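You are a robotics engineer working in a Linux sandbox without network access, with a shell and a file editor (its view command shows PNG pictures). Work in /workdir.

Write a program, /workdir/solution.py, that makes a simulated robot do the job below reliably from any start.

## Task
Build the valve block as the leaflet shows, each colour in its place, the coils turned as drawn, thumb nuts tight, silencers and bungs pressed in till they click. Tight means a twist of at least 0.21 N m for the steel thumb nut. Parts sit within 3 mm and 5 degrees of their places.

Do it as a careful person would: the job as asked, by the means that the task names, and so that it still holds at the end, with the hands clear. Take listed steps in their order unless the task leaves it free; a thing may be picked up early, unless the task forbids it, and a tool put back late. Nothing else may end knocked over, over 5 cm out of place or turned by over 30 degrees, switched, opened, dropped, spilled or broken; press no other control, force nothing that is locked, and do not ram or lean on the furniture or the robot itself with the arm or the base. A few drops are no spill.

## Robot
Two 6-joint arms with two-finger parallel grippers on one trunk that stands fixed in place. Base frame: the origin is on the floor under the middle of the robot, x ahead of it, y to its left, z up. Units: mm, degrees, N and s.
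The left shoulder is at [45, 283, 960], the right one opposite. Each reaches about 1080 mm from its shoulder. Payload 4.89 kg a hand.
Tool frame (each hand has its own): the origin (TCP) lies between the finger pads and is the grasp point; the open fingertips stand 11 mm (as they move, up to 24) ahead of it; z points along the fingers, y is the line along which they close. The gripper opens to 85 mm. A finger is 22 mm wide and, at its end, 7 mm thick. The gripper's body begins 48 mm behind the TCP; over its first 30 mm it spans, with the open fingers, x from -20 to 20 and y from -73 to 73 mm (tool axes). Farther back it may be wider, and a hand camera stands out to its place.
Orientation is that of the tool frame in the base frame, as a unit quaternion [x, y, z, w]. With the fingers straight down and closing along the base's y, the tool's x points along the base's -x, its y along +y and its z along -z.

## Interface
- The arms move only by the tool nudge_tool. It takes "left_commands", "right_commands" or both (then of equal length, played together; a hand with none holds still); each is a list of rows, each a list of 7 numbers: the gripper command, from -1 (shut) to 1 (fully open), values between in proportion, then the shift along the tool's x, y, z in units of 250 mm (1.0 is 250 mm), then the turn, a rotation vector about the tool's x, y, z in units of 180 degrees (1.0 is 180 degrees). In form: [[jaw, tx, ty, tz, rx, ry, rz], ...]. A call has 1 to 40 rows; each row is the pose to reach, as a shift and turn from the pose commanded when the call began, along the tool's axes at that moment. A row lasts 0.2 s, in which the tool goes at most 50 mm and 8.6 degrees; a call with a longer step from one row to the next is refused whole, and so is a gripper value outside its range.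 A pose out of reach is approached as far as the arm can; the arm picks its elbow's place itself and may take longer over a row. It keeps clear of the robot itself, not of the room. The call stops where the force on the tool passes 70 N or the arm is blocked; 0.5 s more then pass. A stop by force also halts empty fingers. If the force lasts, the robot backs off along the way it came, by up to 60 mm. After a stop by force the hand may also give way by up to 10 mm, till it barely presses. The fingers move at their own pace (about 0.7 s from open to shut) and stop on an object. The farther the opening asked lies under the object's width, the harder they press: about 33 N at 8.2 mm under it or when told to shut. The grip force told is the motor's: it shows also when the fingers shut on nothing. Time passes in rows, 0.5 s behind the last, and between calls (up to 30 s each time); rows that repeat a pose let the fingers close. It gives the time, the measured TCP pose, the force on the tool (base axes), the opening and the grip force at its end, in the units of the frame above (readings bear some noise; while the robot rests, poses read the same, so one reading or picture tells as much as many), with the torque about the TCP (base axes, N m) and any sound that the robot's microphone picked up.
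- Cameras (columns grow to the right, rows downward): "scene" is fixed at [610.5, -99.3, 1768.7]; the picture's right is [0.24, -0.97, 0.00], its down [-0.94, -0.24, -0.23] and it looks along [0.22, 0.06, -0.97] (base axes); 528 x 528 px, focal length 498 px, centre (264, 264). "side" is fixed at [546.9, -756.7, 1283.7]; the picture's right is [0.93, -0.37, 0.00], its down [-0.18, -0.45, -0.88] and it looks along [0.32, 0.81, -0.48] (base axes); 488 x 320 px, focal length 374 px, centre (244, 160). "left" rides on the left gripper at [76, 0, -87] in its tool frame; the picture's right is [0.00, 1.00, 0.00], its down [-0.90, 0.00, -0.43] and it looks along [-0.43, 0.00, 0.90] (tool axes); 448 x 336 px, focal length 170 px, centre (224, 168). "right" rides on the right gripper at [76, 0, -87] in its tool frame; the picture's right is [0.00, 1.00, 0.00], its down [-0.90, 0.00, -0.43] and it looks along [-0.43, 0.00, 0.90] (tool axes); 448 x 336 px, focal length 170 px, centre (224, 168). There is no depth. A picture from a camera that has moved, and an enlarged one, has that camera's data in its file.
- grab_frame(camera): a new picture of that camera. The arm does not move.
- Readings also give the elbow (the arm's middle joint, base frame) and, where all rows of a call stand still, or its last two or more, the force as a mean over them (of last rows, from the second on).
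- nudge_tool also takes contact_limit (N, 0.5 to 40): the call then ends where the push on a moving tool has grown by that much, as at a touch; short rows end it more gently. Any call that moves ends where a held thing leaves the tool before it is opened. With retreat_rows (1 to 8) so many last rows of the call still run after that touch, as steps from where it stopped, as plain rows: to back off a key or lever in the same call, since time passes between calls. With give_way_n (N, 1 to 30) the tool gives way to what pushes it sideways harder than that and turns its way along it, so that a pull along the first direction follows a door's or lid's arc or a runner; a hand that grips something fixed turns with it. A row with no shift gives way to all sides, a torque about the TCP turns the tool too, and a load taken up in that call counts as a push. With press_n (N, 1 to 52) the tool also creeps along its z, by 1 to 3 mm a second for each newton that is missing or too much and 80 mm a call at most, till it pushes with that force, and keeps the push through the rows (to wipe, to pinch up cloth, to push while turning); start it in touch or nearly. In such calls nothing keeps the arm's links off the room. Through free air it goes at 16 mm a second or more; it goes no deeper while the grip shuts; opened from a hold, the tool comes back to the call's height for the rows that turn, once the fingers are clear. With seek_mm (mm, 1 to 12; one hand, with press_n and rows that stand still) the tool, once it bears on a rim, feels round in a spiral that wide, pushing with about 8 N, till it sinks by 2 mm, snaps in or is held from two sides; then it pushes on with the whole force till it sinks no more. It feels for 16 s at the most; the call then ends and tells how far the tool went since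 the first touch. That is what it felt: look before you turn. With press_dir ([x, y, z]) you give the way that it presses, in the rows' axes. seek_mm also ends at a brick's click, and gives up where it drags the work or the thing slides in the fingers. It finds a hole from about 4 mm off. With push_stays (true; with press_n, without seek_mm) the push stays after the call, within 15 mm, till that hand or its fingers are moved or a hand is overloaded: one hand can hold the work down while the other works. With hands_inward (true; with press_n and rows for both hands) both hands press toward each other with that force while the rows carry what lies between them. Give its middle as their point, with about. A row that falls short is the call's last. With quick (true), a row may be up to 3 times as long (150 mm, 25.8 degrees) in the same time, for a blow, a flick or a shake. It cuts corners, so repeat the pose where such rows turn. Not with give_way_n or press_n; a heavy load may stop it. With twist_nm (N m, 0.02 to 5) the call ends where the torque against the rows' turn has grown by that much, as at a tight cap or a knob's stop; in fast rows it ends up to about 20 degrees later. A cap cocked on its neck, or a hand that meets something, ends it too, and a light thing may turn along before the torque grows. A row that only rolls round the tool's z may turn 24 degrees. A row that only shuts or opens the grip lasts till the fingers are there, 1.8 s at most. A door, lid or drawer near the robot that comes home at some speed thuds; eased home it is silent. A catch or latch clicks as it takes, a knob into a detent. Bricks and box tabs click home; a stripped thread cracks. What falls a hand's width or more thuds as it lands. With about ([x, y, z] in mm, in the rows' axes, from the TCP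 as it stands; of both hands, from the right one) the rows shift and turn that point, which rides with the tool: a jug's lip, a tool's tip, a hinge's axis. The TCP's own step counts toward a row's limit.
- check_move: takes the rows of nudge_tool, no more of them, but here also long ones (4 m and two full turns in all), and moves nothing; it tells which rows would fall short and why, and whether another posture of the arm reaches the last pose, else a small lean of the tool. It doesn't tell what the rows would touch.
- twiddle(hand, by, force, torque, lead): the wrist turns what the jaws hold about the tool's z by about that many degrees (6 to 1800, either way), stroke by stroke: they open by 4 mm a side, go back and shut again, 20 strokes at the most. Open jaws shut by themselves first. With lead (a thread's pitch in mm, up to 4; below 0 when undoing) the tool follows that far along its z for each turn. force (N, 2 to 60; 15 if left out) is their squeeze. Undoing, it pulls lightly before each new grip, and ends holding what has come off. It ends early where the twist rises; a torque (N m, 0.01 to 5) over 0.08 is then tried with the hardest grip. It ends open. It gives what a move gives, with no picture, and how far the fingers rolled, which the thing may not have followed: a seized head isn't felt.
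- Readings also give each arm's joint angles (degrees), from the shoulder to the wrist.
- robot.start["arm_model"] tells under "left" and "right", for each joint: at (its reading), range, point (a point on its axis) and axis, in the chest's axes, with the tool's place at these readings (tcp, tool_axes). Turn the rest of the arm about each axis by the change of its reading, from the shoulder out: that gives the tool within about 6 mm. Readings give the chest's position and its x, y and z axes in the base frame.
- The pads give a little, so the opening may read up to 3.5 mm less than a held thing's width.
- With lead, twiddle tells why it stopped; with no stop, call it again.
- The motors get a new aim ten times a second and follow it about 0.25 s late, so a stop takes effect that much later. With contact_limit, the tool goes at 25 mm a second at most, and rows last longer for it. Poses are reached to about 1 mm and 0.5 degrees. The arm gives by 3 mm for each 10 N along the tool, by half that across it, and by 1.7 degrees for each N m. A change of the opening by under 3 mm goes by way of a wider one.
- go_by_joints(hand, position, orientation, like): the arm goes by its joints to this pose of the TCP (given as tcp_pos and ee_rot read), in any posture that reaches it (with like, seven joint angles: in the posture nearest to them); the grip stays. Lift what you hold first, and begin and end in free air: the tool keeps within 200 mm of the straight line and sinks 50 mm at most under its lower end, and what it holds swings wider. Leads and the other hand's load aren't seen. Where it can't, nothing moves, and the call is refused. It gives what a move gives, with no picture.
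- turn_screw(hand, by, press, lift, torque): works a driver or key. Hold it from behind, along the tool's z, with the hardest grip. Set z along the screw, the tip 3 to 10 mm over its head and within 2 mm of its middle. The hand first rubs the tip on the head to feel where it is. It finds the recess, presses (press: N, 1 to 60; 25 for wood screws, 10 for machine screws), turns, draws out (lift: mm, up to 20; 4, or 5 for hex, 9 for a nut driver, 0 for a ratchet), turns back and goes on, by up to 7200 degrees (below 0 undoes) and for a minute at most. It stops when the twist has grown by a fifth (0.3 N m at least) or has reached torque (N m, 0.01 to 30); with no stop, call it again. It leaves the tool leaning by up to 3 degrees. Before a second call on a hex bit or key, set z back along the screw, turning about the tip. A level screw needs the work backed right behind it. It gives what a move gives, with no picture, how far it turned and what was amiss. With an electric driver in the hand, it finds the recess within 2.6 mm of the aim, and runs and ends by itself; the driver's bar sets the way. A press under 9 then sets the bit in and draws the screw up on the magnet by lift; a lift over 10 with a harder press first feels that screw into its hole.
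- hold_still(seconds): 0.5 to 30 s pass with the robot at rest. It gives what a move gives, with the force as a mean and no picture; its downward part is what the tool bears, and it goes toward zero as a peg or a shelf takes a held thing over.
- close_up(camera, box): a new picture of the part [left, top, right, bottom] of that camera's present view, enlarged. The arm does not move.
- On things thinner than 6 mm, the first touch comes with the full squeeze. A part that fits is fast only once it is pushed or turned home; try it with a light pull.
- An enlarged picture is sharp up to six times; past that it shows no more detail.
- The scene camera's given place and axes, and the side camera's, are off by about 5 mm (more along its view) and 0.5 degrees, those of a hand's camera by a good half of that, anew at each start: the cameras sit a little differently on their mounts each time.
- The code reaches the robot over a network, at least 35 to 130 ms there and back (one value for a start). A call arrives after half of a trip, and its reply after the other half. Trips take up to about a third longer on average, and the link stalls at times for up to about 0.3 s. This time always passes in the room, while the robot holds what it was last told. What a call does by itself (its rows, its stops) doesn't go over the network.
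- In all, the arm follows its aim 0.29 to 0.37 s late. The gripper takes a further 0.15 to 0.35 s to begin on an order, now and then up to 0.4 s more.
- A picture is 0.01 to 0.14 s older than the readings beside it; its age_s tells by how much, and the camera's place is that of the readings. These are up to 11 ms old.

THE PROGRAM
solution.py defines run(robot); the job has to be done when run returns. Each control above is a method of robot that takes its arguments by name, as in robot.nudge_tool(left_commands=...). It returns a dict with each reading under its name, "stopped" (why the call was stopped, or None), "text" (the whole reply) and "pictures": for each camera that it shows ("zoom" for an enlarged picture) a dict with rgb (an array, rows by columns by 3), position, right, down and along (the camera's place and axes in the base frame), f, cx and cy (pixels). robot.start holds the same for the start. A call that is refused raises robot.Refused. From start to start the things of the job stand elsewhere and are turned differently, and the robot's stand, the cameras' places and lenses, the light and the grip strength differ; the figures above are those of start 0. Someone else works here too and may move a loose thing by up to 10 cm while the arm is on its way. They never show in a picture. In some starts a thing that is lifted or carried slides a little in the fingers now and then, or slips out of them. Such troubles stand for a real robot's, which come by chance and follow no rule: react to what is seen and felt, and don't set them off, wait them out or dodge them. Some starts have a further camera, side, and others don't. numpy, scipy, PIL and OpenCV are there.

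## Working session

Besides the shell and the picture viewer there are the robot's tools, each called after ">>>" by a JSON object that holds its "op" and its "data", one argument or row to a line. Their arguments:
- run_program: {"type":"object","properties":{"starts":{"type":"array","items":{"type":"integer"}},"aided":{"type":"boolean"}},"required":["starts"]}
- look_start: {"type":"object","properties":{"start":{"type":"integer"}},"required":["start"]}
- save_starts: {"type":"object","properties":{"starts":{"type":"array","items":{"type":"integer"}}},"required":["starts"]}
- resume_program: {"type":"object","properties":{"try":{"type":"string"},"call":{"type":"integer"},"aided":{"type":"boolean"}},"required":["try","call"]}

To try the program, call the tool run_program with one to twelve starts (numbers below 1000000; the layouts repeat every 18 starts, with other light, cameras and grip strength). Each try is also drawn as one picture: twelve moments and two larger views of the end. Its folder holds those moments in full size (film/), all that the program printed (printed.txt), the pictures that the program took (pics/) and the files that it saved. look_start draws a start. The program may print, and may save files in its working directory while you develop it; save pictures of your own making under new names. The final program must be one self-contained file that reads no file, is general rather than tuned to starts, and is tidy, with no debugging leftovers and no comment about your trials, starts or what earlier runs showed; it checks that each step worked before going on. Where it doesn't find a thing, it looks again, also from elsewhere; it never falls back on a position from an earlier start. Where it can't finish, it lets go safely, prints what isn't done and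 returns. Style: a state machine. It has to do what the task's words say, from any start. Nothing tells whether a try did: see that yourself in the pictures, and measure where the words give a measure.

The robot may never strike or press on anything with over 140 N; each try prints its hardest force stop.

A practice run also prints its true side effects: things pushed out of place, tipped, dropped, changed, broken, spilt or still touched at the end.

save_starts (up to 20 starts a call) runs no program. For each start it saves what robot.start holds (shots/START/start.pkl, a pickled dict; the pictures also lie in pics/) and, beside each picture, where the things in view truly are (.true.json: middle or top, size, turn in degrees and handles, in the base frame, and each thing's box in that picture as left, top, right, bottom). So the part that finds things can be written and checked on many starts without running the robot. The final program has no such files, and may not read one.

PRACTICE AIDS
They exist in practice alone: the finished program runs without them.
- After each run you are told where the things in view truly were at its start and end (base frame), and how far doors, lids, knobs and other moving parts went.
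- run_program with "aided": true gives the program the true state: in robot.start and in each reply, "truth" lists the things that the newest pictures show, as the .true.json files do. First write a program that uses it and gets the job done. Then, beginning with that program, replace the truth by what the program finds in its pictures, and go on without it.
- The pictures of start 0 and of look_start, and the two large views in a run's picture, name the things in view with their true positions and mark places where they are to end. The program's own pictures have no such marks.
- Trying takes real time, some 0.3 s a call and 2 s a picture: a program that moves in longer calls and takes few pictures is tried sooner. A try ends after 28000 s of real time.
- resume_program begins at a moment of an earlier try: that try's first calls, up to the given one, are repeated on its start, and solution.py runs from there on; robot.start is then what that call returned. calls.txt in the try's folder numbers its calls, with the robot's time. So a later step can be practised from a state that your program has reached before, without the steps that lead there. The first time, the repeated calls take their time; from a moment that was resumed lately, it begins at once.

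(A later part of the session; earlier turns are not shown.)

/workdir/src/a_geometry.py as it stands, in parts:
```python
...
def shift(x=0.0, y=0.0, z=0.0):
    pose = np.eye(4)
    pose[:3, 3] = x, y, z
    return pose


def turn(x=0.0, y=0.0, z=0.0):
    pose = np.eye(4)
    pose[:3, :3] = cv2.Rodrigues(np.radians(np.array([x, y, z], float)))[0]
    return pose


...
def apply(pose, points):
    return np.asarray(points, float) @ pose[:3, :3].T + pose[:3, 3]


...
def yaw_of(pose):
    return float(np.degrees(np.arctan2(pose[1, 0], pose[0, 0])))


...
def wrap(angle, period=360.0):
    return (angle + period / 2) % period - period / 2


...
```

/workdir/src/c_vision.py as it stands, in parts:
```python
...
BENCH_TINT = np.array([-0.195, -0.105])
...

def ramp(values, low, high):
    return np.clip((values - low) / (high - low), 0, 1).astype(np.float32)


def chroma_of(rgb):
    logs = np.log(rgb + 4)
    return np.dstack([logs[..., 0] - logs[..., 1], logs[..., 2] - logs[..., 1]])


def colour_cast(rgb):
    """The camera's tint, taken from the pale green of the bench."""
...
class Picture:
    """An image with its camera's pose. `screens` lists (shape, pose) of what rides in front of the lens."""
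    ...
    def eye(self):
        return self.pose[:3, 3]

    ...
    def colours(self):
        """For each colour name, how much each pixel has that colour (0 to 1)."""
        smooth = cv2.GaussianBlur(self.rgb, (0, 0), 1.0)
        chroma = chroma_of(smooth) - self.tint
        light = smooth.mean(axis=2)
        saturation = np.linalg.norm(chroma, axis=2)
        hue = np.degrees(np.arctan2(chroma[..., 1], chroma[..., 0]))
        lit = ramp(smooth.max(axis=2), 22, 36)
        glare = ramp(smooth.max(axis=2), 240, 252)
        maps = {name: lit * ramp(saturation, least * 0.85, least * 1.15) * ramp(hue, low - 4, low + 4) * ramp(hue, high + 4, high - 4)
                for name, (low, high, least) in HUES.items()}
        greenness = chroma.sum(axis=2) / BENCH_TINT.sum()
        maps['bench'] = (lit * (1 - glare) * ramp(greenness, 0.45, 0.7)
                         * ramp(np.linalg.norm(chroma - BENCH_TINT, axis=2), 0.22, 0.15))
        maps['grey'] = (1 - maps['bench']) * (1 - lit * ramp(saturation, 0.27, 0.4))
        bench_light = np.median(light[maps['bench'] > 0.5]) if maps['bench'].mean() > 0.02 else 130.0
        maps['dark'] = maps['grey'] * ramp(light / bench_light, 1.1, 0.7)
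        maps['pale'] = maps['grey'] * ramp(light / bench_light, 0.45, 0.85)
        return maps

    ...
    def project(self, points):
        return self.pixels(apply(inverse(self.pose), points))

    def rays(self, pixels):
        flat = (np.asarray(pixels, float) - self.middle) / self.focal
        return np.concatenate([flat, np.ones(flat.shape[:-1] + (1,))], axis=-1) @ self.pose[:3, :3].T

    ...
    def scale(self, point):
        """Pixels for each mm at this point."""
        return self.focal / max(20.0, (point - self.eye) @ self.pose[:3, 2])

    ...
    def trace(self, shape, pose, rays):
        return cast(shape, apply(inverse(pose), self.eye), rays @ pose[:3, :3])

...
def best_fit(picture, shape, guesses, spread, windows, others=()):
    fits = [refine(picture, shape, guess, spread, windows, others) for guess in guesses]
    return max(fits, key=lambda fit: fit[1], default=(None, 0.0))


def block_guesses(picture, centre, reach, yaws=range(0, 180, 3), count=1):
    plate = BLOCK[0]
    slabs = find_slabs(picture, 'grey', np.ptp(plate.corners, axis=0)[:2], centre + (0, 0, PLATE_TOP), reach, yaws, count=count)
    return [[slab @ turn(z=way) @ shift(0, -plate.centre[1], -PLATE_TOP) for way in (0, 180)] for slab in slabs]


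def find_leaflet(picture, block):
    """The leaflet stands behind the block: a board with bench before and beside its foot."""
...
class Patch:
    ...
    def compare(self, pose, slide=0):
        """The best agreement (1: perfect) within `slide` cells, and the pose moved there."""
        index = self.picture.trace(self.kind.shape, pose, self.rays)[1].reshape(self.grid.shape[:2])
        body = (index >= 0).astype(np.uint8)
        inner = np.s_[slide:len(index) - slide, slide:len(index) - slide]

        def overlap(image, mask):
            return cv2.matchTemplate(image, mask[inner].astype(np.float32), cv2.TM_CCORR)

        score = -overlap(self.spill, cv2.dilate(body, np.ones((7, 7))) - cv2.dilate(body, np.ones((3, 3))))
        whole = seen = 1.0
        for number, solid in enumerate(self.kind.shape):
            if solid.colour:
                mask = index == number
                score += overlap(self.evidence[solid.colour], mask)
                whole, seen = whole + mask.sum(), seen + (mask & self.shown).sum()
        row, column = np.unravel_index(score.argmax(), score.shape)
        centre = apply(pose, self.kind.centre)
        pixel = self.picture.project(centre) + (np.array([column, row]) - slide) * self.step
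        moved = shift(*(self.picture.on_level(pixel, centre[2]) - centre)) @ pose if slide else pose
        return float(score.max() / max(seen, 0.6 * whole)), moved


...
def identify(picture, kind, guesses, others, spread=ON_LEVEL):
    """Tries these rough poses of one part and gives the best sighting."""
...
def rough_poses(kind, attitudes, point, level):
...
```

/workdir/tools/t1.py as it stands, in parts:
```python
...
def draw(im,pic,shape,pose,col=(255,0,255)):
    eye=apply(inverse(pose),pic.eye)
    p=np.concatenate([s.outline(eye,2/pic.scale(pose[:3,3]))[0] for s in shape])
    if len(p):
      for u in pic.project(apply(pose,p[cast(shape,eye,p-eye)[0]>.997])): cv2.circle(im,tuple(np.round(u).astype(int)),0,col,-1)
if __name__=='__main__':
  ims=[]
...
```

View /workdir/start0/pics/000_scene.png

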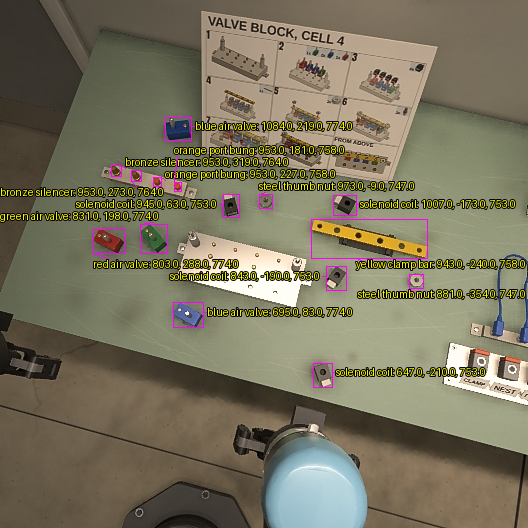

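```bash
cd /workdir && ls runs runs/009* runs/008_start0 && python -c "
import pickle
s=pickle.load(open('shots/0/start.pkl','rb'))
for k,v in s.items():
    if k!='pictures': print(k,':',v)
" && cat shots/0/pics/000_scene.true.json | head -c 5000
```

```text
runs:
002_start0
003_start7
004_start0
005_start0
006_start0
007_start0
008_start0
009_start19
009_start21
009_start24
009_start25
009_start28
009_start35

runs/008_start0:
calls.txt
film
film.png
log.pkl
pics
printed.txt
solution.py

runs/009_start19:
calls.txt
film
film.png
log.pkl
pics
printed.txt
solution.py

runs/009_start21:
calls.txt
film
film.png
log.pkl
pics
printed.txt
solution.py

runs/009_start24:
calls.txt
film
film.png
log.pkl
pics
printed.txt
solution.py

runs/009_start25:
calls.txt
film
film.png
log.pkl
pics
printed.txt
solution.py

runs/009_start28:
calls.txt
film
film.png
log.pkl
pics
printed.txt
solution.py

runs/009_start35:
calls.txt
film
film.png
log.pkl
pics
printed.txt
solution.py
stopped : None
text : t: 0.0
left_tcp_pos: [555.8, 229.6, 1079.1]
left_ee_rot: [0.0, 1.0, 0.0, 0.0]
left_force: [-0.6, -0.2, -0.2]
left_moment: [0.01, -0.03, 0.01]
left_grip_width: 85.2
left_gripper_force: 0.1
left_joint angles: [6.4, 3.6, 0.0, 95.6, 99.3, 90.0, 6.4]
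left_elbow: [85.3, 410.2, 1384.4]
right_tcp_pos: [538.1, -156.1, 1093.2]
right_ee_rot: [0.0, 1.0, 0.0, 0.0]
right_force: [-0.3, -0.7, -0.6]
right_moment: [0.01, 0.01, -0.01]
right_grip_width: 85.1
right_gripper_force: 0.0
right_joint angles: [14.7, 5.5, 0.0, 91.6, 97.0, 90.0, 14.7]
right_elbow: [97.1, -403.8, 1382.2]
chest position: [-0.0, 0.1, 960.1]
chest axes: [[1.0, 0.0, 0.0], [0.0, 1.0, 0.0], [0.0, 0.0, 1.0]]
t : 0.0
left_tcp_pos : [555.8, 229.6, 1079.1]
left_ee_rot : [0.0, 1.0, 0.0, 0.0]
left_force : [-0.6, -0.2, -0.2]
left_moment : [0.01, -0.03, 0.01]
left_grip_width : 85.2
left_gripper_force : 0.1
left_joint angles : [6.4, 3.6, 0.0, 95.6, 99.3, 90.0, 6.4]
left_elbow : [85.3, 410.2, 1384.4]
right_tcp_pos : [538.1, -156.1, 1093.2]
right_ee_rot : [0.0, 1.0, 0.0, 0.0]
right_force : [-0.3, -0.7, -0.6]
right_moment : [0.01, 0.01, -0.01]
right_grip_width : 85.1
right_gripper_force : 0.0
right_joint angles : [14.7, 5.5, 0.0, 91.6, 97.0, 90.0, 14.7]
right_elbow : [97.1, -403.8, 1382.2]
chest position : [-0.0, 0.1, 960.1]
chest axes : [[1.0, 0.0, 0.0], [0.0, 1.0, 0.0], [0.0, 0.0, 1.0]]
arm_model : {'left': {'at': [6.39, 3.62, 0.0, 95.65, 99.28, 89.98, 6.4], 'range': [[-170.0, 170.0], [-95.0, 112.0], [0.0, 0.0], [2.0, 164.0], [-66.0, 273.0], [-170.0, 170.0], [-175.0, 175.0]], 'point': [[60.0, 420.0, 0.0], [44.6, 282.9, 0.0], [44.6, 282.9, 0.0], [85.9, 410.1, 424.2], [470.4, 367.0, 361.0], [456.2, 240.8, 361.0], [555.6, 229.6, 261.0]], 'axis': [[0.0, 0.0, -1.0], [0.1113, 0.9938, 0.0], [0.0, 0.0, 0.0], [0.1113, 0.9938, 0.0], [-0.1113, -0.9938, 0.0], [0.9938, -0.1113, 0.0002], [-0.0002, 0.0003, 1.0]], 'slides': [False, False, False, False, False, False, False], 'tcp': [555.7, 229.6, 119.0], 'tool_axes': [[-1.0, -0.0002, -0.0002], [-0.0002, 1.0, -0.0003], [0.0002, -0.0003, -1.0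]]}, 'right': {'at': [14.67, 5.46, 0.0, 91.56, 97.01, 90.0, 14.67], 'range': [[-170.0, 170.0], [-95.0, 112.0], [0.0, 0.0], [2.0, 164.0], [-66.0, 273.0], [-170.0, 170.0], [-175.0, 175.0]], 'point': [[60.0, -420.0, 0.0], [25.1, -286.5, 0.0], [25.1, -286.5, 0.0], [97.3, -403.0, 423.1], [473.7, -304.5, 375.2], [441.6, -181.6, 375.2], [538.3, -156.3, 275.2]], 'axis': [[0.0, 0.0, 1.0], [-0.2532, 0.9674, 0.0], [0.0, 0.0, 0.0], [-0.2532, 0.9674, 0.0], [0.2532, -0.9674, 0.0], [-0.9674, -0.2532, 0.0001], [-0.0001, 0.0, -1.0]], 'slides': [False, False, False, False, False, False, False], 'tcp': [538.3, -156.3, 133.1], 'tool_axes': [[-1.0, 0.0001, 0.0001], [0.0001, 1.0, 0.0], [-0.0001, 0.0, -1.0]]}}
{"time_s": 0.0, "things": [{"name": "red air valve", "centre": [803.0, 288.0, 774.0], "size": [28.0, 50.0, 68.0], "yaw": 169.0, "tilt": 0, "foot_top_z": [740.0, 808.0], "box": [93, 229, 124, 253]}, {"name": "solenoid coil", "centre": [1007.0, -173.0, 753.0], "size": [26.0, 42.0, 26.0], "yaw": -15.0, "tilt": 0, "foot_top_z": [740.0, 766.0], "box": [333, 195, 356, 215]}, {"name": "blue air valve", "centre": [695.0, 83.0, 774.0], "size": [28.0, 50.0, 68.0], "yaw": 166.0, "tilt": 0, "foot_top_z": [740.0, 808.0], "box": [173, 302, 203, 327]}, {"name": "solenoid coil", "centre": [843.0, -190.0, 753.0], "size": [26.0, 42.0, 26.0], "yaw": 70.0, "tilt": 0, "foot_top_z": [740.0, 766.0], "box": [326, 266, 346, 290]}, {"name": "blue air valve", "centre": [1084.0, 219.0, 774.0], "size": [28.0, 50.0, 68.0], "yaw": 22.0, "tilt": 0, "foot_top_z": [740.0, 808.0], "box": [165, 117, 191, 140]}, {"name": "solenoid coil", "centre": [945.0, 63.0, 753.0], "size": [26.0, 42.0, 26.0], "yaw": -61.0, "tilt": 0, "foot_top_z": [740.0, 766.0], "box": [223, 194, 239, 217]}, {"name": "green air valve", "centre": [831.0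, 198.0, 774.0], "size": [28.0, 50.0, 68.0], "yaw": 146.0, "tilt": 0, "foot_top_z": [740.0, 808.0], "box": [140, 224, 167, 253]}, {"name": "solenoid coil", "centre": [647.0, -210.0, 753.0], "size": [26.0, 42.0, 26.0], "yaw": 122.0, "tilt": 0, "foot_top_z": [740.0, 766.0], "box": [313, 363, 332, 387]}, {"name": "yellow clamp bar", "centre": [943.0, -240.0, 758.0], "size": [242.0, 24.0, 8.0], "yaw": -90.0, "tilt": 0, "foot_top_z": [754.0, 762.0], "box": [311, 219, 427, 258]}, {"name": "steel thumb nut", "centre": [881.0, -354.0, 747.0], "size": [28.0, 28.0, 15.0], "yaw": -39.0, "tilt": 0, "foot_top_z": [740.0, 755.0], "box": [409, 274, 423, 288]}, {"name": "steel thumb nut", "centre": [973.0, -9.0, 747.0], "size": [28.0, 28.0, 15.0], "yaw": 99.0, "tilt": 0, "foot_top_z": [740.0, 755.0], "box": [259, 194, 272, 208]}, {"name": "bronze silencer", "centre": [953.0, 319.0, 764.0], "size": [16.0, 16.0, 41.0], "yaw": -90.0, "tilt": 0, "foot_top_z": [744.0, 785.0], "box": [111, 165, 121, 176]}, {"name": "bronze silencer", "centre": [953.0, 273.0, 764.0], "size": [16.0, 16.0, 41.0], "yaw": -90.0, "tilt": 0, "foot_top_z": [744.0, 785.0], "box": [131, 170, 141, 181]}, {"name": "orange port bung", "centre": [953.0, 227.0, 758.0], "size": [14.0, 14.0, 28.0], "yaw": -90.0, "tilt": 0, "foot_top_z": [744.0, 772.0], "box": [153, 177, 161, 186]}, {"name": "orange port bung", "centre": [953.0, 181.0, 758.0], "size": [14.0, 14.0, 28.0], "yaw": -90.0, "tilt": 0, "foot_top_z": [744.0, 772.0], "box": [174, 182, 181, 191]}]}
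```

```bash
cd /workdir && cat > /tmp/far.py <<'E'
import json,numpy as np
for s in range(18):
    T=json.load(open(f'shots/{s}/pics/000_scene.true.json'))['things']
    o=[]
    for t in T:
        c=np.array(t['centre']); d=[np.hypot(c[0]-60,c[1]-y) for y in(420,-420)]
        if min(d)>930: o.append('%s %d'%(t['name'].split()[-1][:5],min(d)))
    print(s,len(T),o)
E
python /tmp/far.py
cat > /tmp/c.py <<'E'
exec(open('tools/t1.py').read().split("if __name__")[0])
ims=[]
for R in sorted(glob.glob('runs/009*')):
    L=pickle.load(open(R+'/log.pkl','rb'))
    tint=colour_cast(L[0]['rgb']); pic=Picture(L[0],np.eye(4),tint)
    ch=chroma_of(cv2.GaussianBlur(pic.rgb,(0,0),1))-tint
    im=np.dstack([128+ch[...,0]*400,np.full(ch.shape[:2],128),128+ch[...,1]*400]).clip(0,255).astype(np.uint8)
    b=(pic.colours['bench'][...,None]*np.ones(3)*255).astype(np.uint8)
    ims.append(cv2.resize(np.vstack([L[0]['rgb'],im,b]),None,fx=.5,fy=.5,interpolation=cv2.INTER_AREA))
cv2.imwrite('/tmp/a.png',np.hstack(ims)[:,:,::-1])
E
python /tmp/c.py
```

```text
0 15 ['coil 978', 'valve 1043', 'coil 954', 'nut 1001']
1 15 ['coil 971', 'valve 965', 'coil 966', 'bung 938']
2 15 ['coil 962', 'bung 938']
3 15 ['coil 984', 'bung 938']
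4 15 ['valve 996', 'valve 1002', 'nut 948']
5 15 ['valve 979', 'coil 997', 'coil 986']
6 13 ['valve 950', 'nut 982']
7 16 ['coil 1042', 'bar 938', 'nut 1009']
8 15 ['coil 1021', 'bung 939', 'bung 955']
9 15 ['valve 1021', 'coil 944']
10 15 ['coil 986', 'bar 998', 'nut 939']
11 15 ['valve 948', 'valve 1040', 'nut 965']
12 15 ['coil 951', 'valve 941', 'bar 998', 'nut 950']
13 15 ['coil 1014', 'valve 956', 'nut 935']
14 15 ['coil 1071', 'bar 998']
15 15 ['bung 939', 'bung 955']
16 16 ['coil 994', 'valve 1008']
17 15 ['coil 1026']
```

View /tmp/a.png

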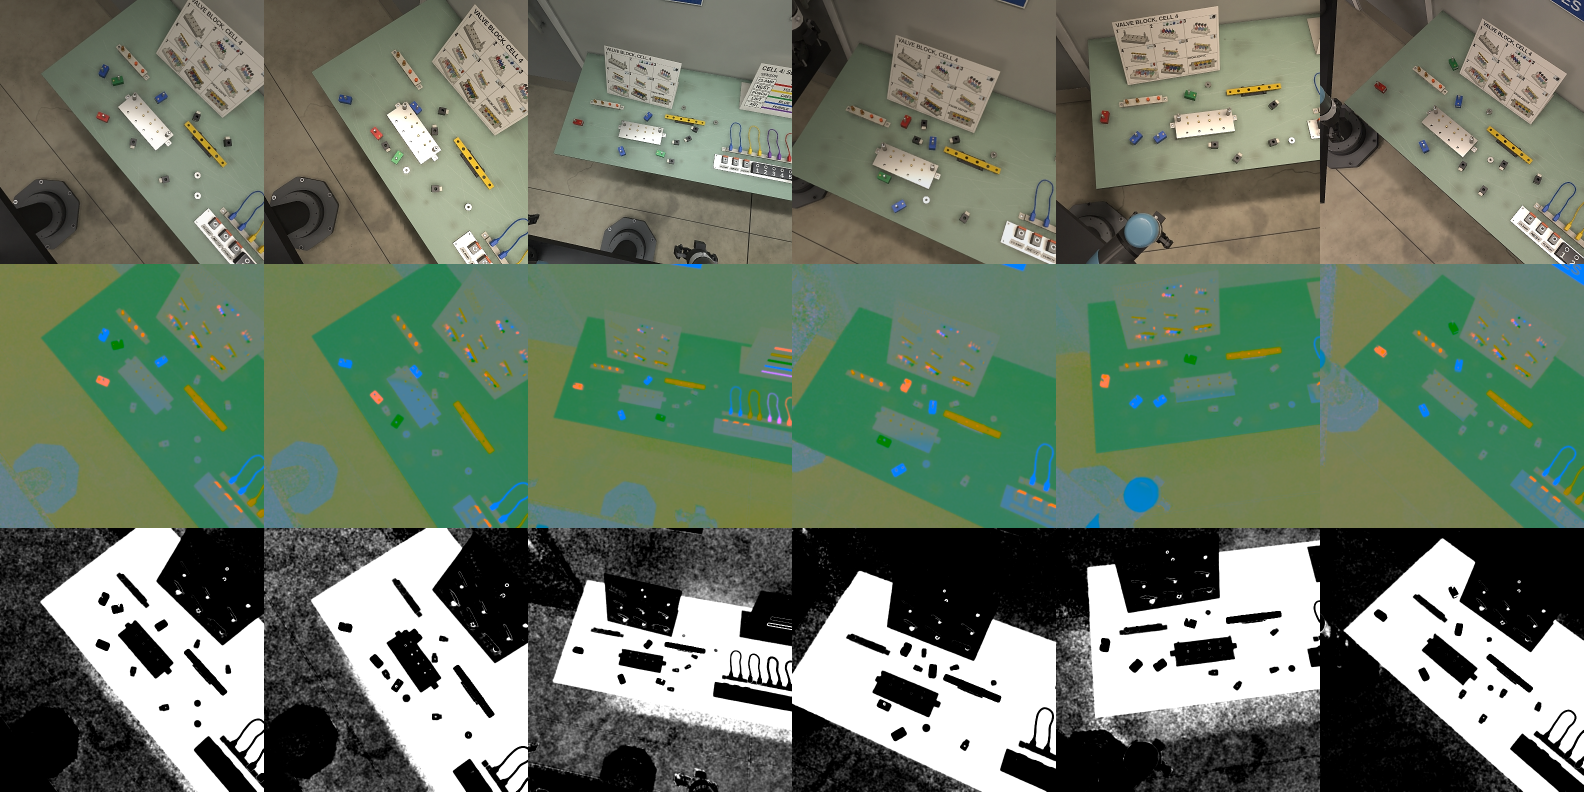

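```bash
cd /workdir && python - <<'E'
s=open('src/c_vision.py').read()
s=s.replace("greenness = chroma.sum(axis=2) / BENCH_TINT.sum()","greenness = np.minimum(chroma.sum(axis=2) / BENCH_TINT.sum(), chroma[..., 0] / BENCH_TINT[0])")
open('src/c_vision.py','w').write(s)
E
cat > tools/t2.py <<'E'
exec(open('tools/t1.py').read().split("if __name__")[0])
NAMES={'red air valve':VALVES['red'],'blue air valve':VALVES['blue'],'green air valve':VALVES['green'],'solenoid coil':COIL,'yellow clamp bar':BAR,'steel thumb nut':NUT,'bronze silencer':SILENCER,'orange port bung':BUNG}
def truepose(t):
    k=NAMES[t['name']]; mid=(k.corners.min(0)+k.corners.max(0))/2
    return shift(*t['centre'][:2],t['foot_top_z'][0])@turn(z=t['yaw'])@shift(-mid[0],-mid[1],0)
def crop(pic,im,P,mm=45,px=110):
    c=pic.project(P); s=pic.scale(P)*mm*2/px
    M=np.array([[s,0,c[0]-s*px/2],[0,s,c[1]-s*px/2]])
    return cv2.warpAffine(im,M,(px,px),flags=cv2.INTER_LINEAR|cv2.WARP_INVERSE_MAP)
def sheet(ims,n,out='/tmp/a.png'):
    ims=list(ims)
    while len(ims)%n: ims.append(ims[0]*0)
    cv2.imwrite(out,np.vstack([np.hstack(ims[i:i+n]) for i in range(0,len(ims),n)])[:,:,::-1])
def label(im,t,y=10):
    cv2.putText(im,t,(1,y),cv2.FONT_HERSHEY_SIMPLEX,.36,(0,0,0),2); cv2.putText(im,t,(1,y),cv2.FONT_HERSHEY_SIMPLEX,.36,(255,255,0),1); return im
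if __name__=='__main__':
  ims=[]
  for R in sorted(glob.glob('runs/009*')):
    L=pickle.load(open(R+'/log.pkl','rb')); tint=colour_cast(L[0]['rgb'])
    pics=[Picture(l,np.eye(4),tint) for l in L[1:]]
    ov=Picture(L[0],np.eye(4),tint)
    block=best_fit(ov,BLOCK,block_guesses(ov,np.array([750,0,740.]),700)[0],(8,8,0,0,0,3),(8,6,4,3,2))[0]; lf=find_leaflet(ov,block)
    others=[(BLOCK,block),(LEAFLET,lf),(RACK,block@shift(-250,113)),(CRADLE,block@shift(240,103))]
    t0=time.time()
    for t in L[0]['truth']:
        if t['name'] not in NAMES: continue
        k=NAMES[t['name']]; T=truepose(t); c=apply(T,k.centre)
        pic=min(pics,key=lambda p:np.abs(p.project(c)-264).max())
        s=identify(pic,k,rough_poses(k,[UPRIGHT],c,T[2,3]),others)
        im=pic.rgb.astype(np.uint8); draw(im,pic,k.shape,s.pose)
        im=label(crop(pic,im,s.centre),'%.2f %.2f %s'%(s.colours,s.edges,'' if s.sure else 'NO'))
        if k.symmetry: label(im,'%.0f'%wrap(yaw_of(s.pose)-t['yaw'],k.symmetry),105)
        if k in(COIL,NUT):
            o=NUT if k is COIL else COIL; s2=identify(pic,o,rough_poses(o,[UPRIGHT],c,T[2,3]),others); label(im,'%.2f %.2f'%(s2.colours,s2.edges),22)
        ims.append(im)
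    print(R,time.time()-t0)
  sheet(ims,15)
E
python tools/t2.py
```

```text
runs/009_start19 1.2165536880493164
runs/009_start21 1.2287812232971191
runs/009_start24 1.0929958820343018
runs/009_start25 1.1103568077087402
runs/009_start28 1.1288211345672607
runs/009_start35 1.245373249053955
```

View /tmp/a.png

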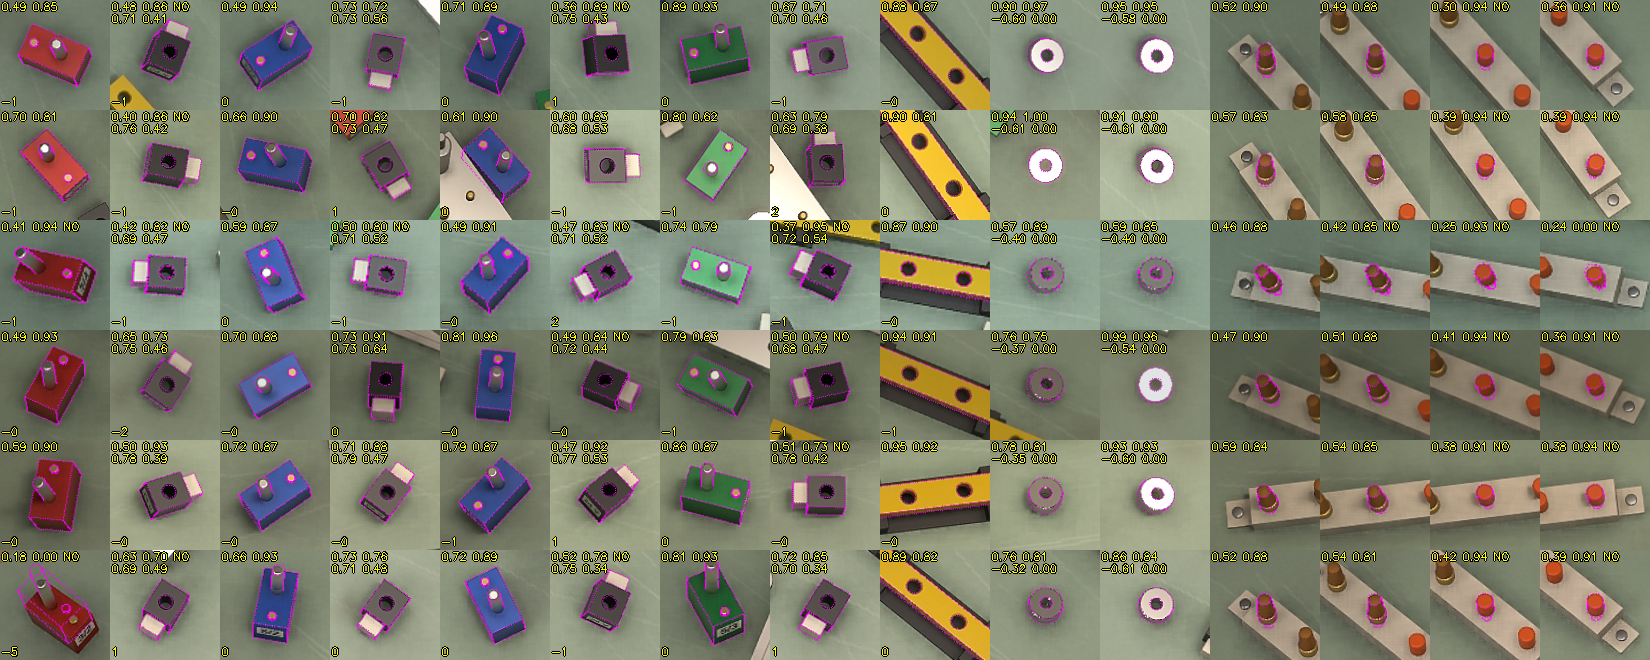

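```bash
cd /workdir && cat > /tmp/c.py <<'E'
exec(open('tools/t2.py').read().split("\nif __name__")[0])
ims=[];H={}
for R in sorted(glob.glob('runs/009*')):
    L=pickle.load(open(R+'/log.pkl','rb')); tint=colour_cast(L[0]['rgb'])
    pics=[Picture(l,np.eye(4),tint) for l in L[1:]]
    for i,t in enumerate([t for t in L[0]['truth'] if t['name'] in NAMES]):
        k=NAMES[t['name']]; T=truepose(t); c=apply(T,k.centre)
        pic=min(pics,key=lambda p:np.abs(p.project(c)-264).max())
        s=identify(pic,k,rough_poses(k,[UPRIGHT],c,T[2,3]),[])
        g=np.dstack(np.meshgrid(np.arange(528),np.arange(528))).reshape(-1,2)
        idx=pic.trace(k.shape,s.pose,pic.rays(g))[1].reshape(528,528)
        m=cv2.erode((idx==0).astype(np.uint8),np.ones((5,5)))>0
        sm=cv2.GaussianBlur(pic.rgb,(0,0),1); ch=(chroma_of(sm)-tint)[m]
        H.setdefault(k.name,[]).append(np.c_[np.degrees(np.arctan2(ch[:,1],ch[:,0])),np.linalg.norm(ch,axis=1),sm[m].max(1)])
        if i in(0,1,5,13):
            ims.append(crop(pic,pic.rgb.astype(np.uint8),s.centre))
            m=pic.colours
            ims.append(crop(pic,(np.dstack([m[k.shape[0].colour],m['bench'],m['pale']])*255).astype(np.uint8),s.centre))
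sheet(ims,16)
for n,v in H.items(): print(n,np.percentile(np.vstack(v),[3,15,50,85,97],axis=0).T.round(2).tolist())
E
python /tmp/c.py
```

```text
red valve [[-33.08, -16.25, -6.92, -3.91, -2.77], [0.27, 0.57, 0.86, 1.15, 1.22], [67.93, 89.17, 119.71, 170.26, 199.28]]
coil [[-178.39, -155.62, 166.77, 175.01, 178.64], [0.05, 0.06, 0.07, 0.09, 0.23], [36.46, 47.94, 82.22, 101.94, 123.96]]
blue valve [[121.36, 123.02, 125.9, 131.83, 138.1], [0.46, 0.59, 0.73, 0.85, 0.91], [66.56, 86.63, 128.97, 161.28, 176.15]]
green valve [[-151.99, -151.02, -149.42, -148.14, -146.47], [0.63, 0.69, 0.87, 1.04, 1.21], [55.37, 72.39, 102.54, 175.05, 188.79]]
clamp bar [[-86.83, -86.36, -85.94, -85.55, -85.22], [1.01, 1.16, 1.29, 1.42, 1.53], [161.51, 178.89, 209.76, 243.94, 249.08]]
thumb nut [[-150.45, -150.07, -149.22, -146.78, -146.6], [0.21, 0.21, 0.21, 0.22, 0.22], [106.75, 107.01, 109.25, 109.94, 110.09]]
silencer [[-68.64, -67.52, -65.72, -63.83, -62.51], [0.62, 0.65, 0.69, 0.75, 0.8], [70.85, 82.55, 100.79, 127.49, 141.41]]
bung [[-46.54, -45.18, -42.32, -38.92, -35.51], [0.69, 0.85, 0.96, 1.08, 1.13], [109.68, 134.17, 176.05, 204.17, 216.82]]
```

View /tmp/a.png

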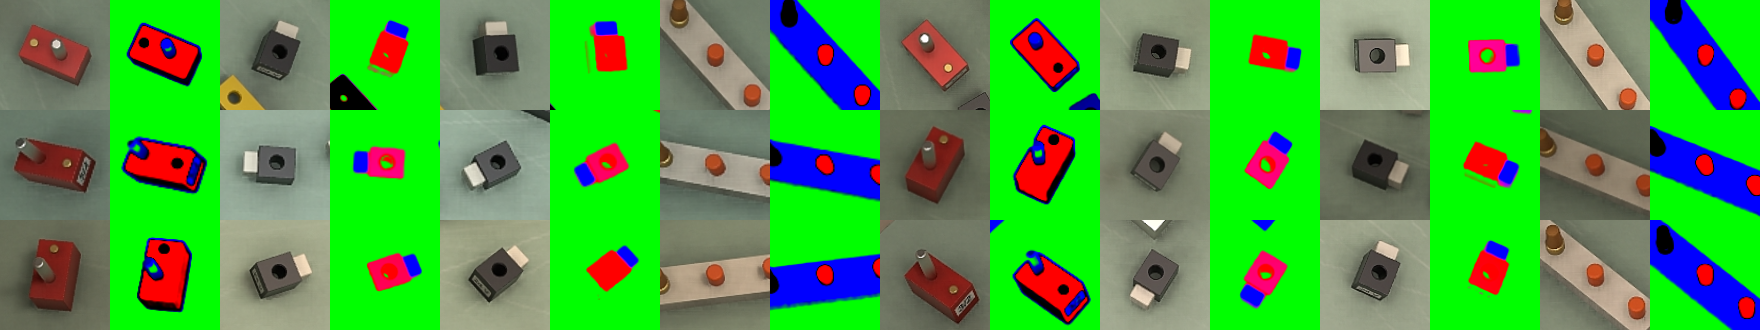

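```bash
cd /workdir && python - <<'E'
s=open('src/c_vision.py').read()
a=s.index("HUES = "); b=s.index("def ramp")
s=s[:a]+"""HUES = {'red': (-34, 15, 0.33), 'orange': (-58, -22, 0.45), 'bronze': (-85, -55, 0.42), 'brass': (-100, -50, 0.3),
        'yellow': (-102, -76, 0.7), 'green': (-172, -120, 0.48), 'blue': (100, 165, 0.36)}


"""+s[b:]
a=s.index("        maps['bench'] = (lit"); b=s.index("        maps['dark']")
s=s[:a]+"""        greenish = lit * (1 - glare) * ramp(greenness, 0.45, 0.7) * ramp(np.linalg.norm(chroma - BENCH_TINT, axis=2), 0.22, 0.15)
        light /= np.median(light[greenish > 0.5]) if greenish.mean() > 0.02 else 130.0
        maps['bench'] = greenish * ramp(light, 0.38, 0.55)
        maps['grey'] = (1 - maps['bench']) * (1 - lit * (1 - greenish) * ramp(saturation, 0.27, 0.4))
"""+s[b:]
s=s.replace("light / bench_light","light")
s=s.replace("""        whole = seen = 1.0
""","""        index[cv2.erode(body, np.ones((3, 3))) == 0] = -1
        whole = seen = 1.0
""")
open('src/c_vision.py','w').write(s)
E
python tools/t2.py
```

```text
runs/009_start19 1.352454423904419
runs/009_start21 1.3687753677368164
runs/009_start24 1.1346116065979004
runs/009_start25 1.2910473346710205
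runs/009_start28 1.2510926723480225
runs/009_start35 1.4584965705871582
```

View /tmp/a.png

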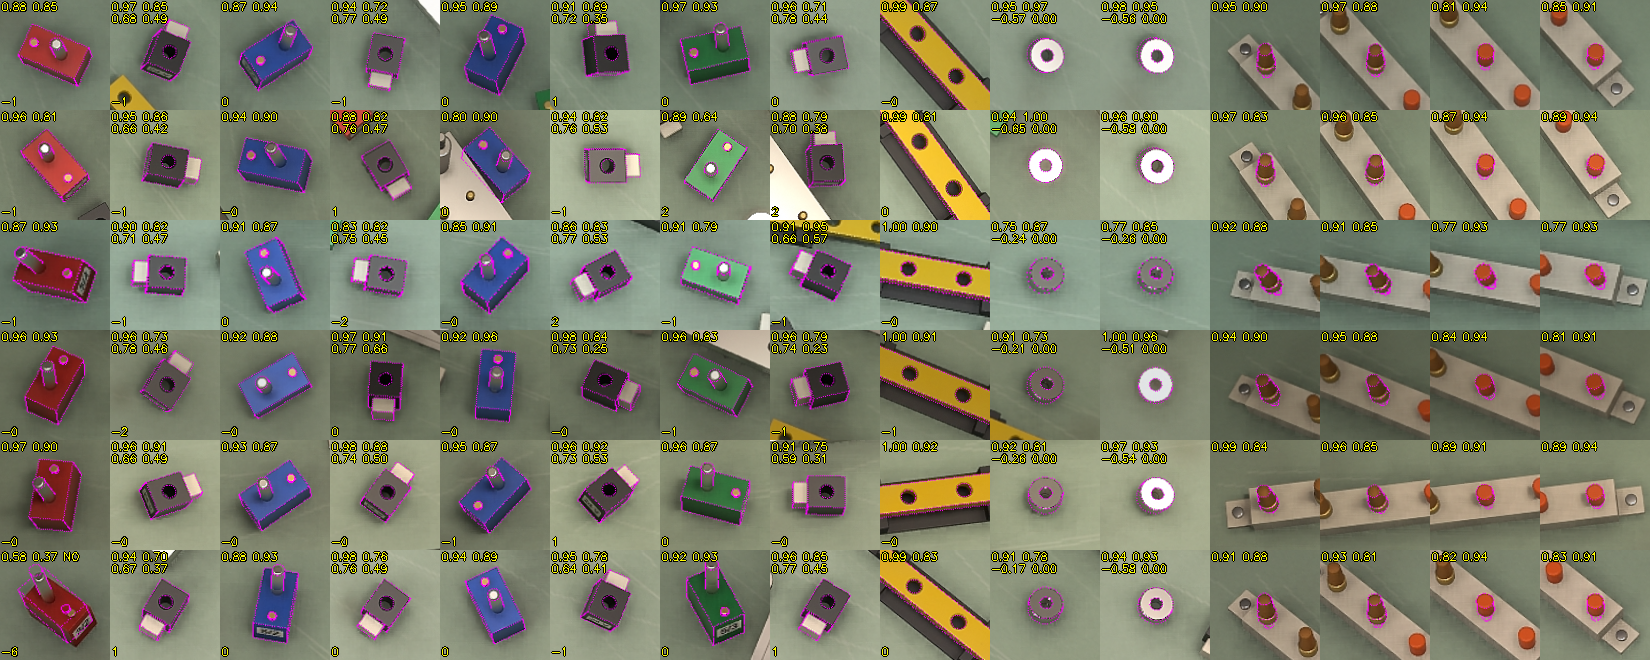

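```bash
cd /workdir && cat exp/e3.py && grep -v zoom runs/008_start0/printed.txt | cut -c1-330 | sed -n '1,200p' | grep -n -i -E "stopp|heard|TRUTH|roll|press" | head -40; python - <<'E'
import pickle,numpy as np
for s in (0,3,7,11):
    S=pickle.load(open(f'/workdir/shots/{s}/start.pkl','rb'))
    for c,p in S['pictures'].items():
        print(s,c,p['rgb'].shape,round(p['f'],1),p['cx'],p['cy'],(np.array(p['position'])-S.get(c+'_tcp_pos',0)).round(1),np.round(p['along'],3))
E
```

```text
def run(robot):
    b=Bot(robot); h='right'
    b.shift(h,[0,0,40])
    b.pick(h,[799,-343,767],0,0,44)
    C=[None]
    def err(tag):
        D=b.T(h); print('E',tag,b.last['t'],(D[:3,3]-C[0][:3,3]).round(1),Rot.from_matrix(D[:3,:3]@C[0][:3,:3].T).as_rotvec(degrees=True).round(2))
    def gj(T):
        t=time.time(); b.last=robot.go_by_joints(hand=h,position=list(T[:3,3]),orientation=list(Rot.from_matrix(T[:3,:3]).as_quat())); C[0]=T; err('joints %.1f'%(time.time()-t))
    def path(Ts,tag):
        rows=[]
        for T in Ts:
            D=np.linalg.inv(C[0])@T; rows.append([b.jaw[h],*(D[:3,3]/250),*(Rot.from_matrix(D[:3,:3]).as_rotvec(degrees=True)/180)])
        b.last=robot.nudge_tool(right_commands=[[float(x) for x in r] for r in rows]); C[0]=Ts[-1]; err(tag)
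    def sh(d):
        T=C[0].copy(); T[:3,3]+=d; return T
    for k,(p,yaw) in enumerate((([800,-250,930],40),([840,-106,940],0))):
        gj(down(p,yaw)); path([C[0]]*2,'still')
        for st in (1,2,3,5):
            path([sh([0,0,-st*i]) for i in (1,2)],'down%d'%st)
        path([sh([-20*i,10*i,10*i]) for i in (1,2,3)],'fast'); path([C[0]]*2,'still')
        path([sh([0,0,-1*i]) for i in (1,2,3)],'down1')
        path([sh([20*i,-10*i,0]) for i in (1,2,3)]+[sh([60,-30,-i]) for i in (2,3,4)],'fast+slow')
    p=np.array([840,-106,880])-C[0][:3,3]
    path([sh(p*.5),sh(p+[0,0,4]),sh(p+[0,0,2]),sh(p+[0,0,1]),sh(p)],'over')
    b.zoom(h,b.T(h)[:3,3]+[0,0,-20],4); b.zoom('side',[840,-106,850],6)
    b.shift(h,[0,0,-20],step=2,contact_limit=3);b.truth('nut',h)
    b.still(h,4,press_n=4);b.truth('nut',h)
    b.zoom('side',[840,-106,850],6)
    for by in (180,720,1800,1800):
        t=time.time()
        b.last=robot.twiddle(hand=h,by=by,torque=0.3,lead=1.25); b.show(h,'tw %.0f'%(time.time()-t)); print(b.last['text'].split('\n')[-3:],[k for k in b.last if not k.startswith(('left','right'))]); b.truth('nut',h)
        b.zoom('side',[840,-106,850],6)
    b.save()
29:  [11 rows 3.4s] t 179.3 [839.9, -106.4, 869.4] [-0.001, 1.0, 0.002, -0.002] F [0.2, -1.0, 0.0] M [0.0, 0.01, -0.01] w 27.7 32.9 ["stopped in row 8 (right hand): the force on the tool changed by as much as was asked; the commanded pose now lies on the row's line, as far along as the tool got"]
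30:TRUTH nut [([840.0, -106.0, 849.0], -30.0, 0, [842.0, 857.0]), ([973.0, -9.0, 747.0], 99.0, 0, [740.0, 755.0])]
32:TRUTH nut [([840.0, -106.0, 849.0], -30.0, 0, [842.0, 857.0]), ([973.0, -9.0, 747.0], 99.0, 0, [740.0, 755.0])]
33:tw 24 t 200.1 [839.9, -106.4, 868.9] [-0.004, 1.0, 0.003, 0.0] F [0.1, 0.1, -0.4] M [-0.03, -0.01, 0.0] w 41.9 0.1 ['fingers rolled: 180.0', 'strokes: 3']
34:['chest axes: [[1.0, 0.0, 0.0], [0.0, 1.0, 0.0], [0.0, 0.0, 1.0]]', 'fingers rolled: 180.0', 'strokes: 3'] ['stopped', 'text', 't', 'chest position', 'chest axes', 'fingers rolled', 'strokes', 'truth', 'pictures']
35:TRUTH nut [([840.0, -106.0, 849.0], 150.0, 0, [841.0, 856.0]), ([973.0, -9.0, 747.0], 99.0, 0, [740.0, 755.0])]
36:tw 64 t 253.9 [840.1, -106.5, 866.8] [-0.012, 1.0, 0.009, -0.001] F [0.6, 0.0, 0.5] M [0.02, 0.01, 0.0] w 41.9 0.0 ['fingers rolled: 720.0', 'strokes: 6']
37:['chest axes: [[1.0, 0.0, 0.0], [0.0, 1.0, 0.0], [0.0, 0.0, 1.0]]', 'fingers rolled: 720.0', 'strokes: 6'] ['stopped', 'text', 't', 'chest position', 'chest axes', 'fingers rolled', 'strokes', 'truth', 'pictures']
38:TRUTH nut [([840.0, -106.0, 846.0], 151.0, 0, [839.0, 854.0]), ([973.0, -9.0, 747.0], 99.0, 0, [740.0, 755.0])]
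39:tw 113 t 323.8 [839.9, -105.7, 863.5] [0.935, 0.353, 0.009, -0.002] F [0.1, -1.4, 0.4] M [-0.02, 0.0, -0.02] w 41.9 0.0 ['fingers rolled: 1040.0', 'strokes: 7']
40:['chest axes: [[1.0, 0.0, 0.0], [0.0, 1.0, 0.0], [0.0, 0.0, 1.0]]', 'fingers rolled: 1040.0', 'strokes: 7'] ['stopped', 'text', 't', 'chest position', 'chest axes', 'fingers rolled', 'strokes', 'truth', 'pictures']
41:TRUTH nut [([840.0, -106.0, 842.0], -170.0, 0, [835.0, 850.0]), ([973.0, -9.0, 747.0], 99.0, 0, [740.0, 755.0])]
42:tw 74 t 361.2 [839.7, -106.2, 863.3] [-0.125, 0.992, 0.008, 0.007] F [-0.4, 1.3, 0.0] M [-0.01, -0.02, -0.01] w 42.5 0.1 ['fingers rolled: 250.0', 'strokes: 4', 'stopped: the twist at the wrist rose to the torque asked for']
43:['fingers rolled: 250.0', 'strokes: 4', 'stopped: the twist at the wrist rose to the torque asked for'] ['stopped', 'text', 't', 'chest position', 'chest axes', 'fingers rolled', 'strokes', 'truth', 'pictures']
44:TRUTH nut [([840.0, -106.0, 842.0], -59.0, 0, [834.0, 849.0]), ([973.0, -9.0, 747.0], 99.0, 0, [740.0, 755.0])]
0 scene (528, 528, 3) 497.6 264.0 264.0 [ 610.5  -99.3 1768.7] [ 0.22   0.055 -0.974]
0 right (336, 448, 3) 169.6 224.0 168.0 [-76.    0.8  87.2] [ 0.43  -0.    -0.903]
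0 left (336, 448, 3) 169.6 224.0 168.0 [-76.7   0.8  87.2] [ 0.43  -0.    -0.903]
0 side (320, 488, 3) 373.8 244.0 160.0 [ 546.9 -756.7 1283.7] [ 0.322  0.814 -0.483]
3 scene (528, 528, 3) 558.2 264.0 264.0 [ 529.2  176.4 1755.9] [ 0.235 -0.246 -0.94 ]
3 right (336, 448, 3) 169.6 224.0 168.0 [-76.1   1.   87.1] [ 0.43   0.002 -0.903]
3 left (336, 448, 3) 169.6 224.0 168.0 [-76.3   0.7  87.2] [ 0.43   0.002 -0.903]
3 side (320, 488, 3) 433.8 244.0 160.0 [ 134.6  474.1 1227.2] [ 0.702 -0.584 -0.407]
7 scene (528, 528, 3) 570.0 264.0 264.0 [ 714.8  -47.  1798.5] [ 0.055  0.198 -0.979]
7 right (336, 448, 3) 169.6 224.0 168.0 [-77.2   0.5  87. ] [ 0.432  0.001 -0.902]
7 left (336, 448, 3) 169.6 224.0 168.0 [-76.9   0.2  87.4] [ 0.432  0.    -0.902]
7 side (320, 488, 3) 439.6 244.0 160.0 [-345.6 -281.5 1227.1] [ 0.874  0.412 -0.26 ]
11 scene (528, 528, 3) 513.0 264.0 264.0 [ 703.7  126.9 1863.8] [ 0.096 -0.183 -0.978]
11 right (336, 448, 3) 169.6 224.0 168.0 [-76.3  -0.9  87. ] [ 0.43   0.    -0.903]
11 left (336, 448, 3) 169.6 224.0 168.0 [-75.8  -0.7  87.4] [ 0.43   0.    -0.903]
11 side (320, 488, 3) 386.8 244.0 160.0 [ 548.8  821.9 1309.8] [ 0.273 -0.829 -0.489]
```

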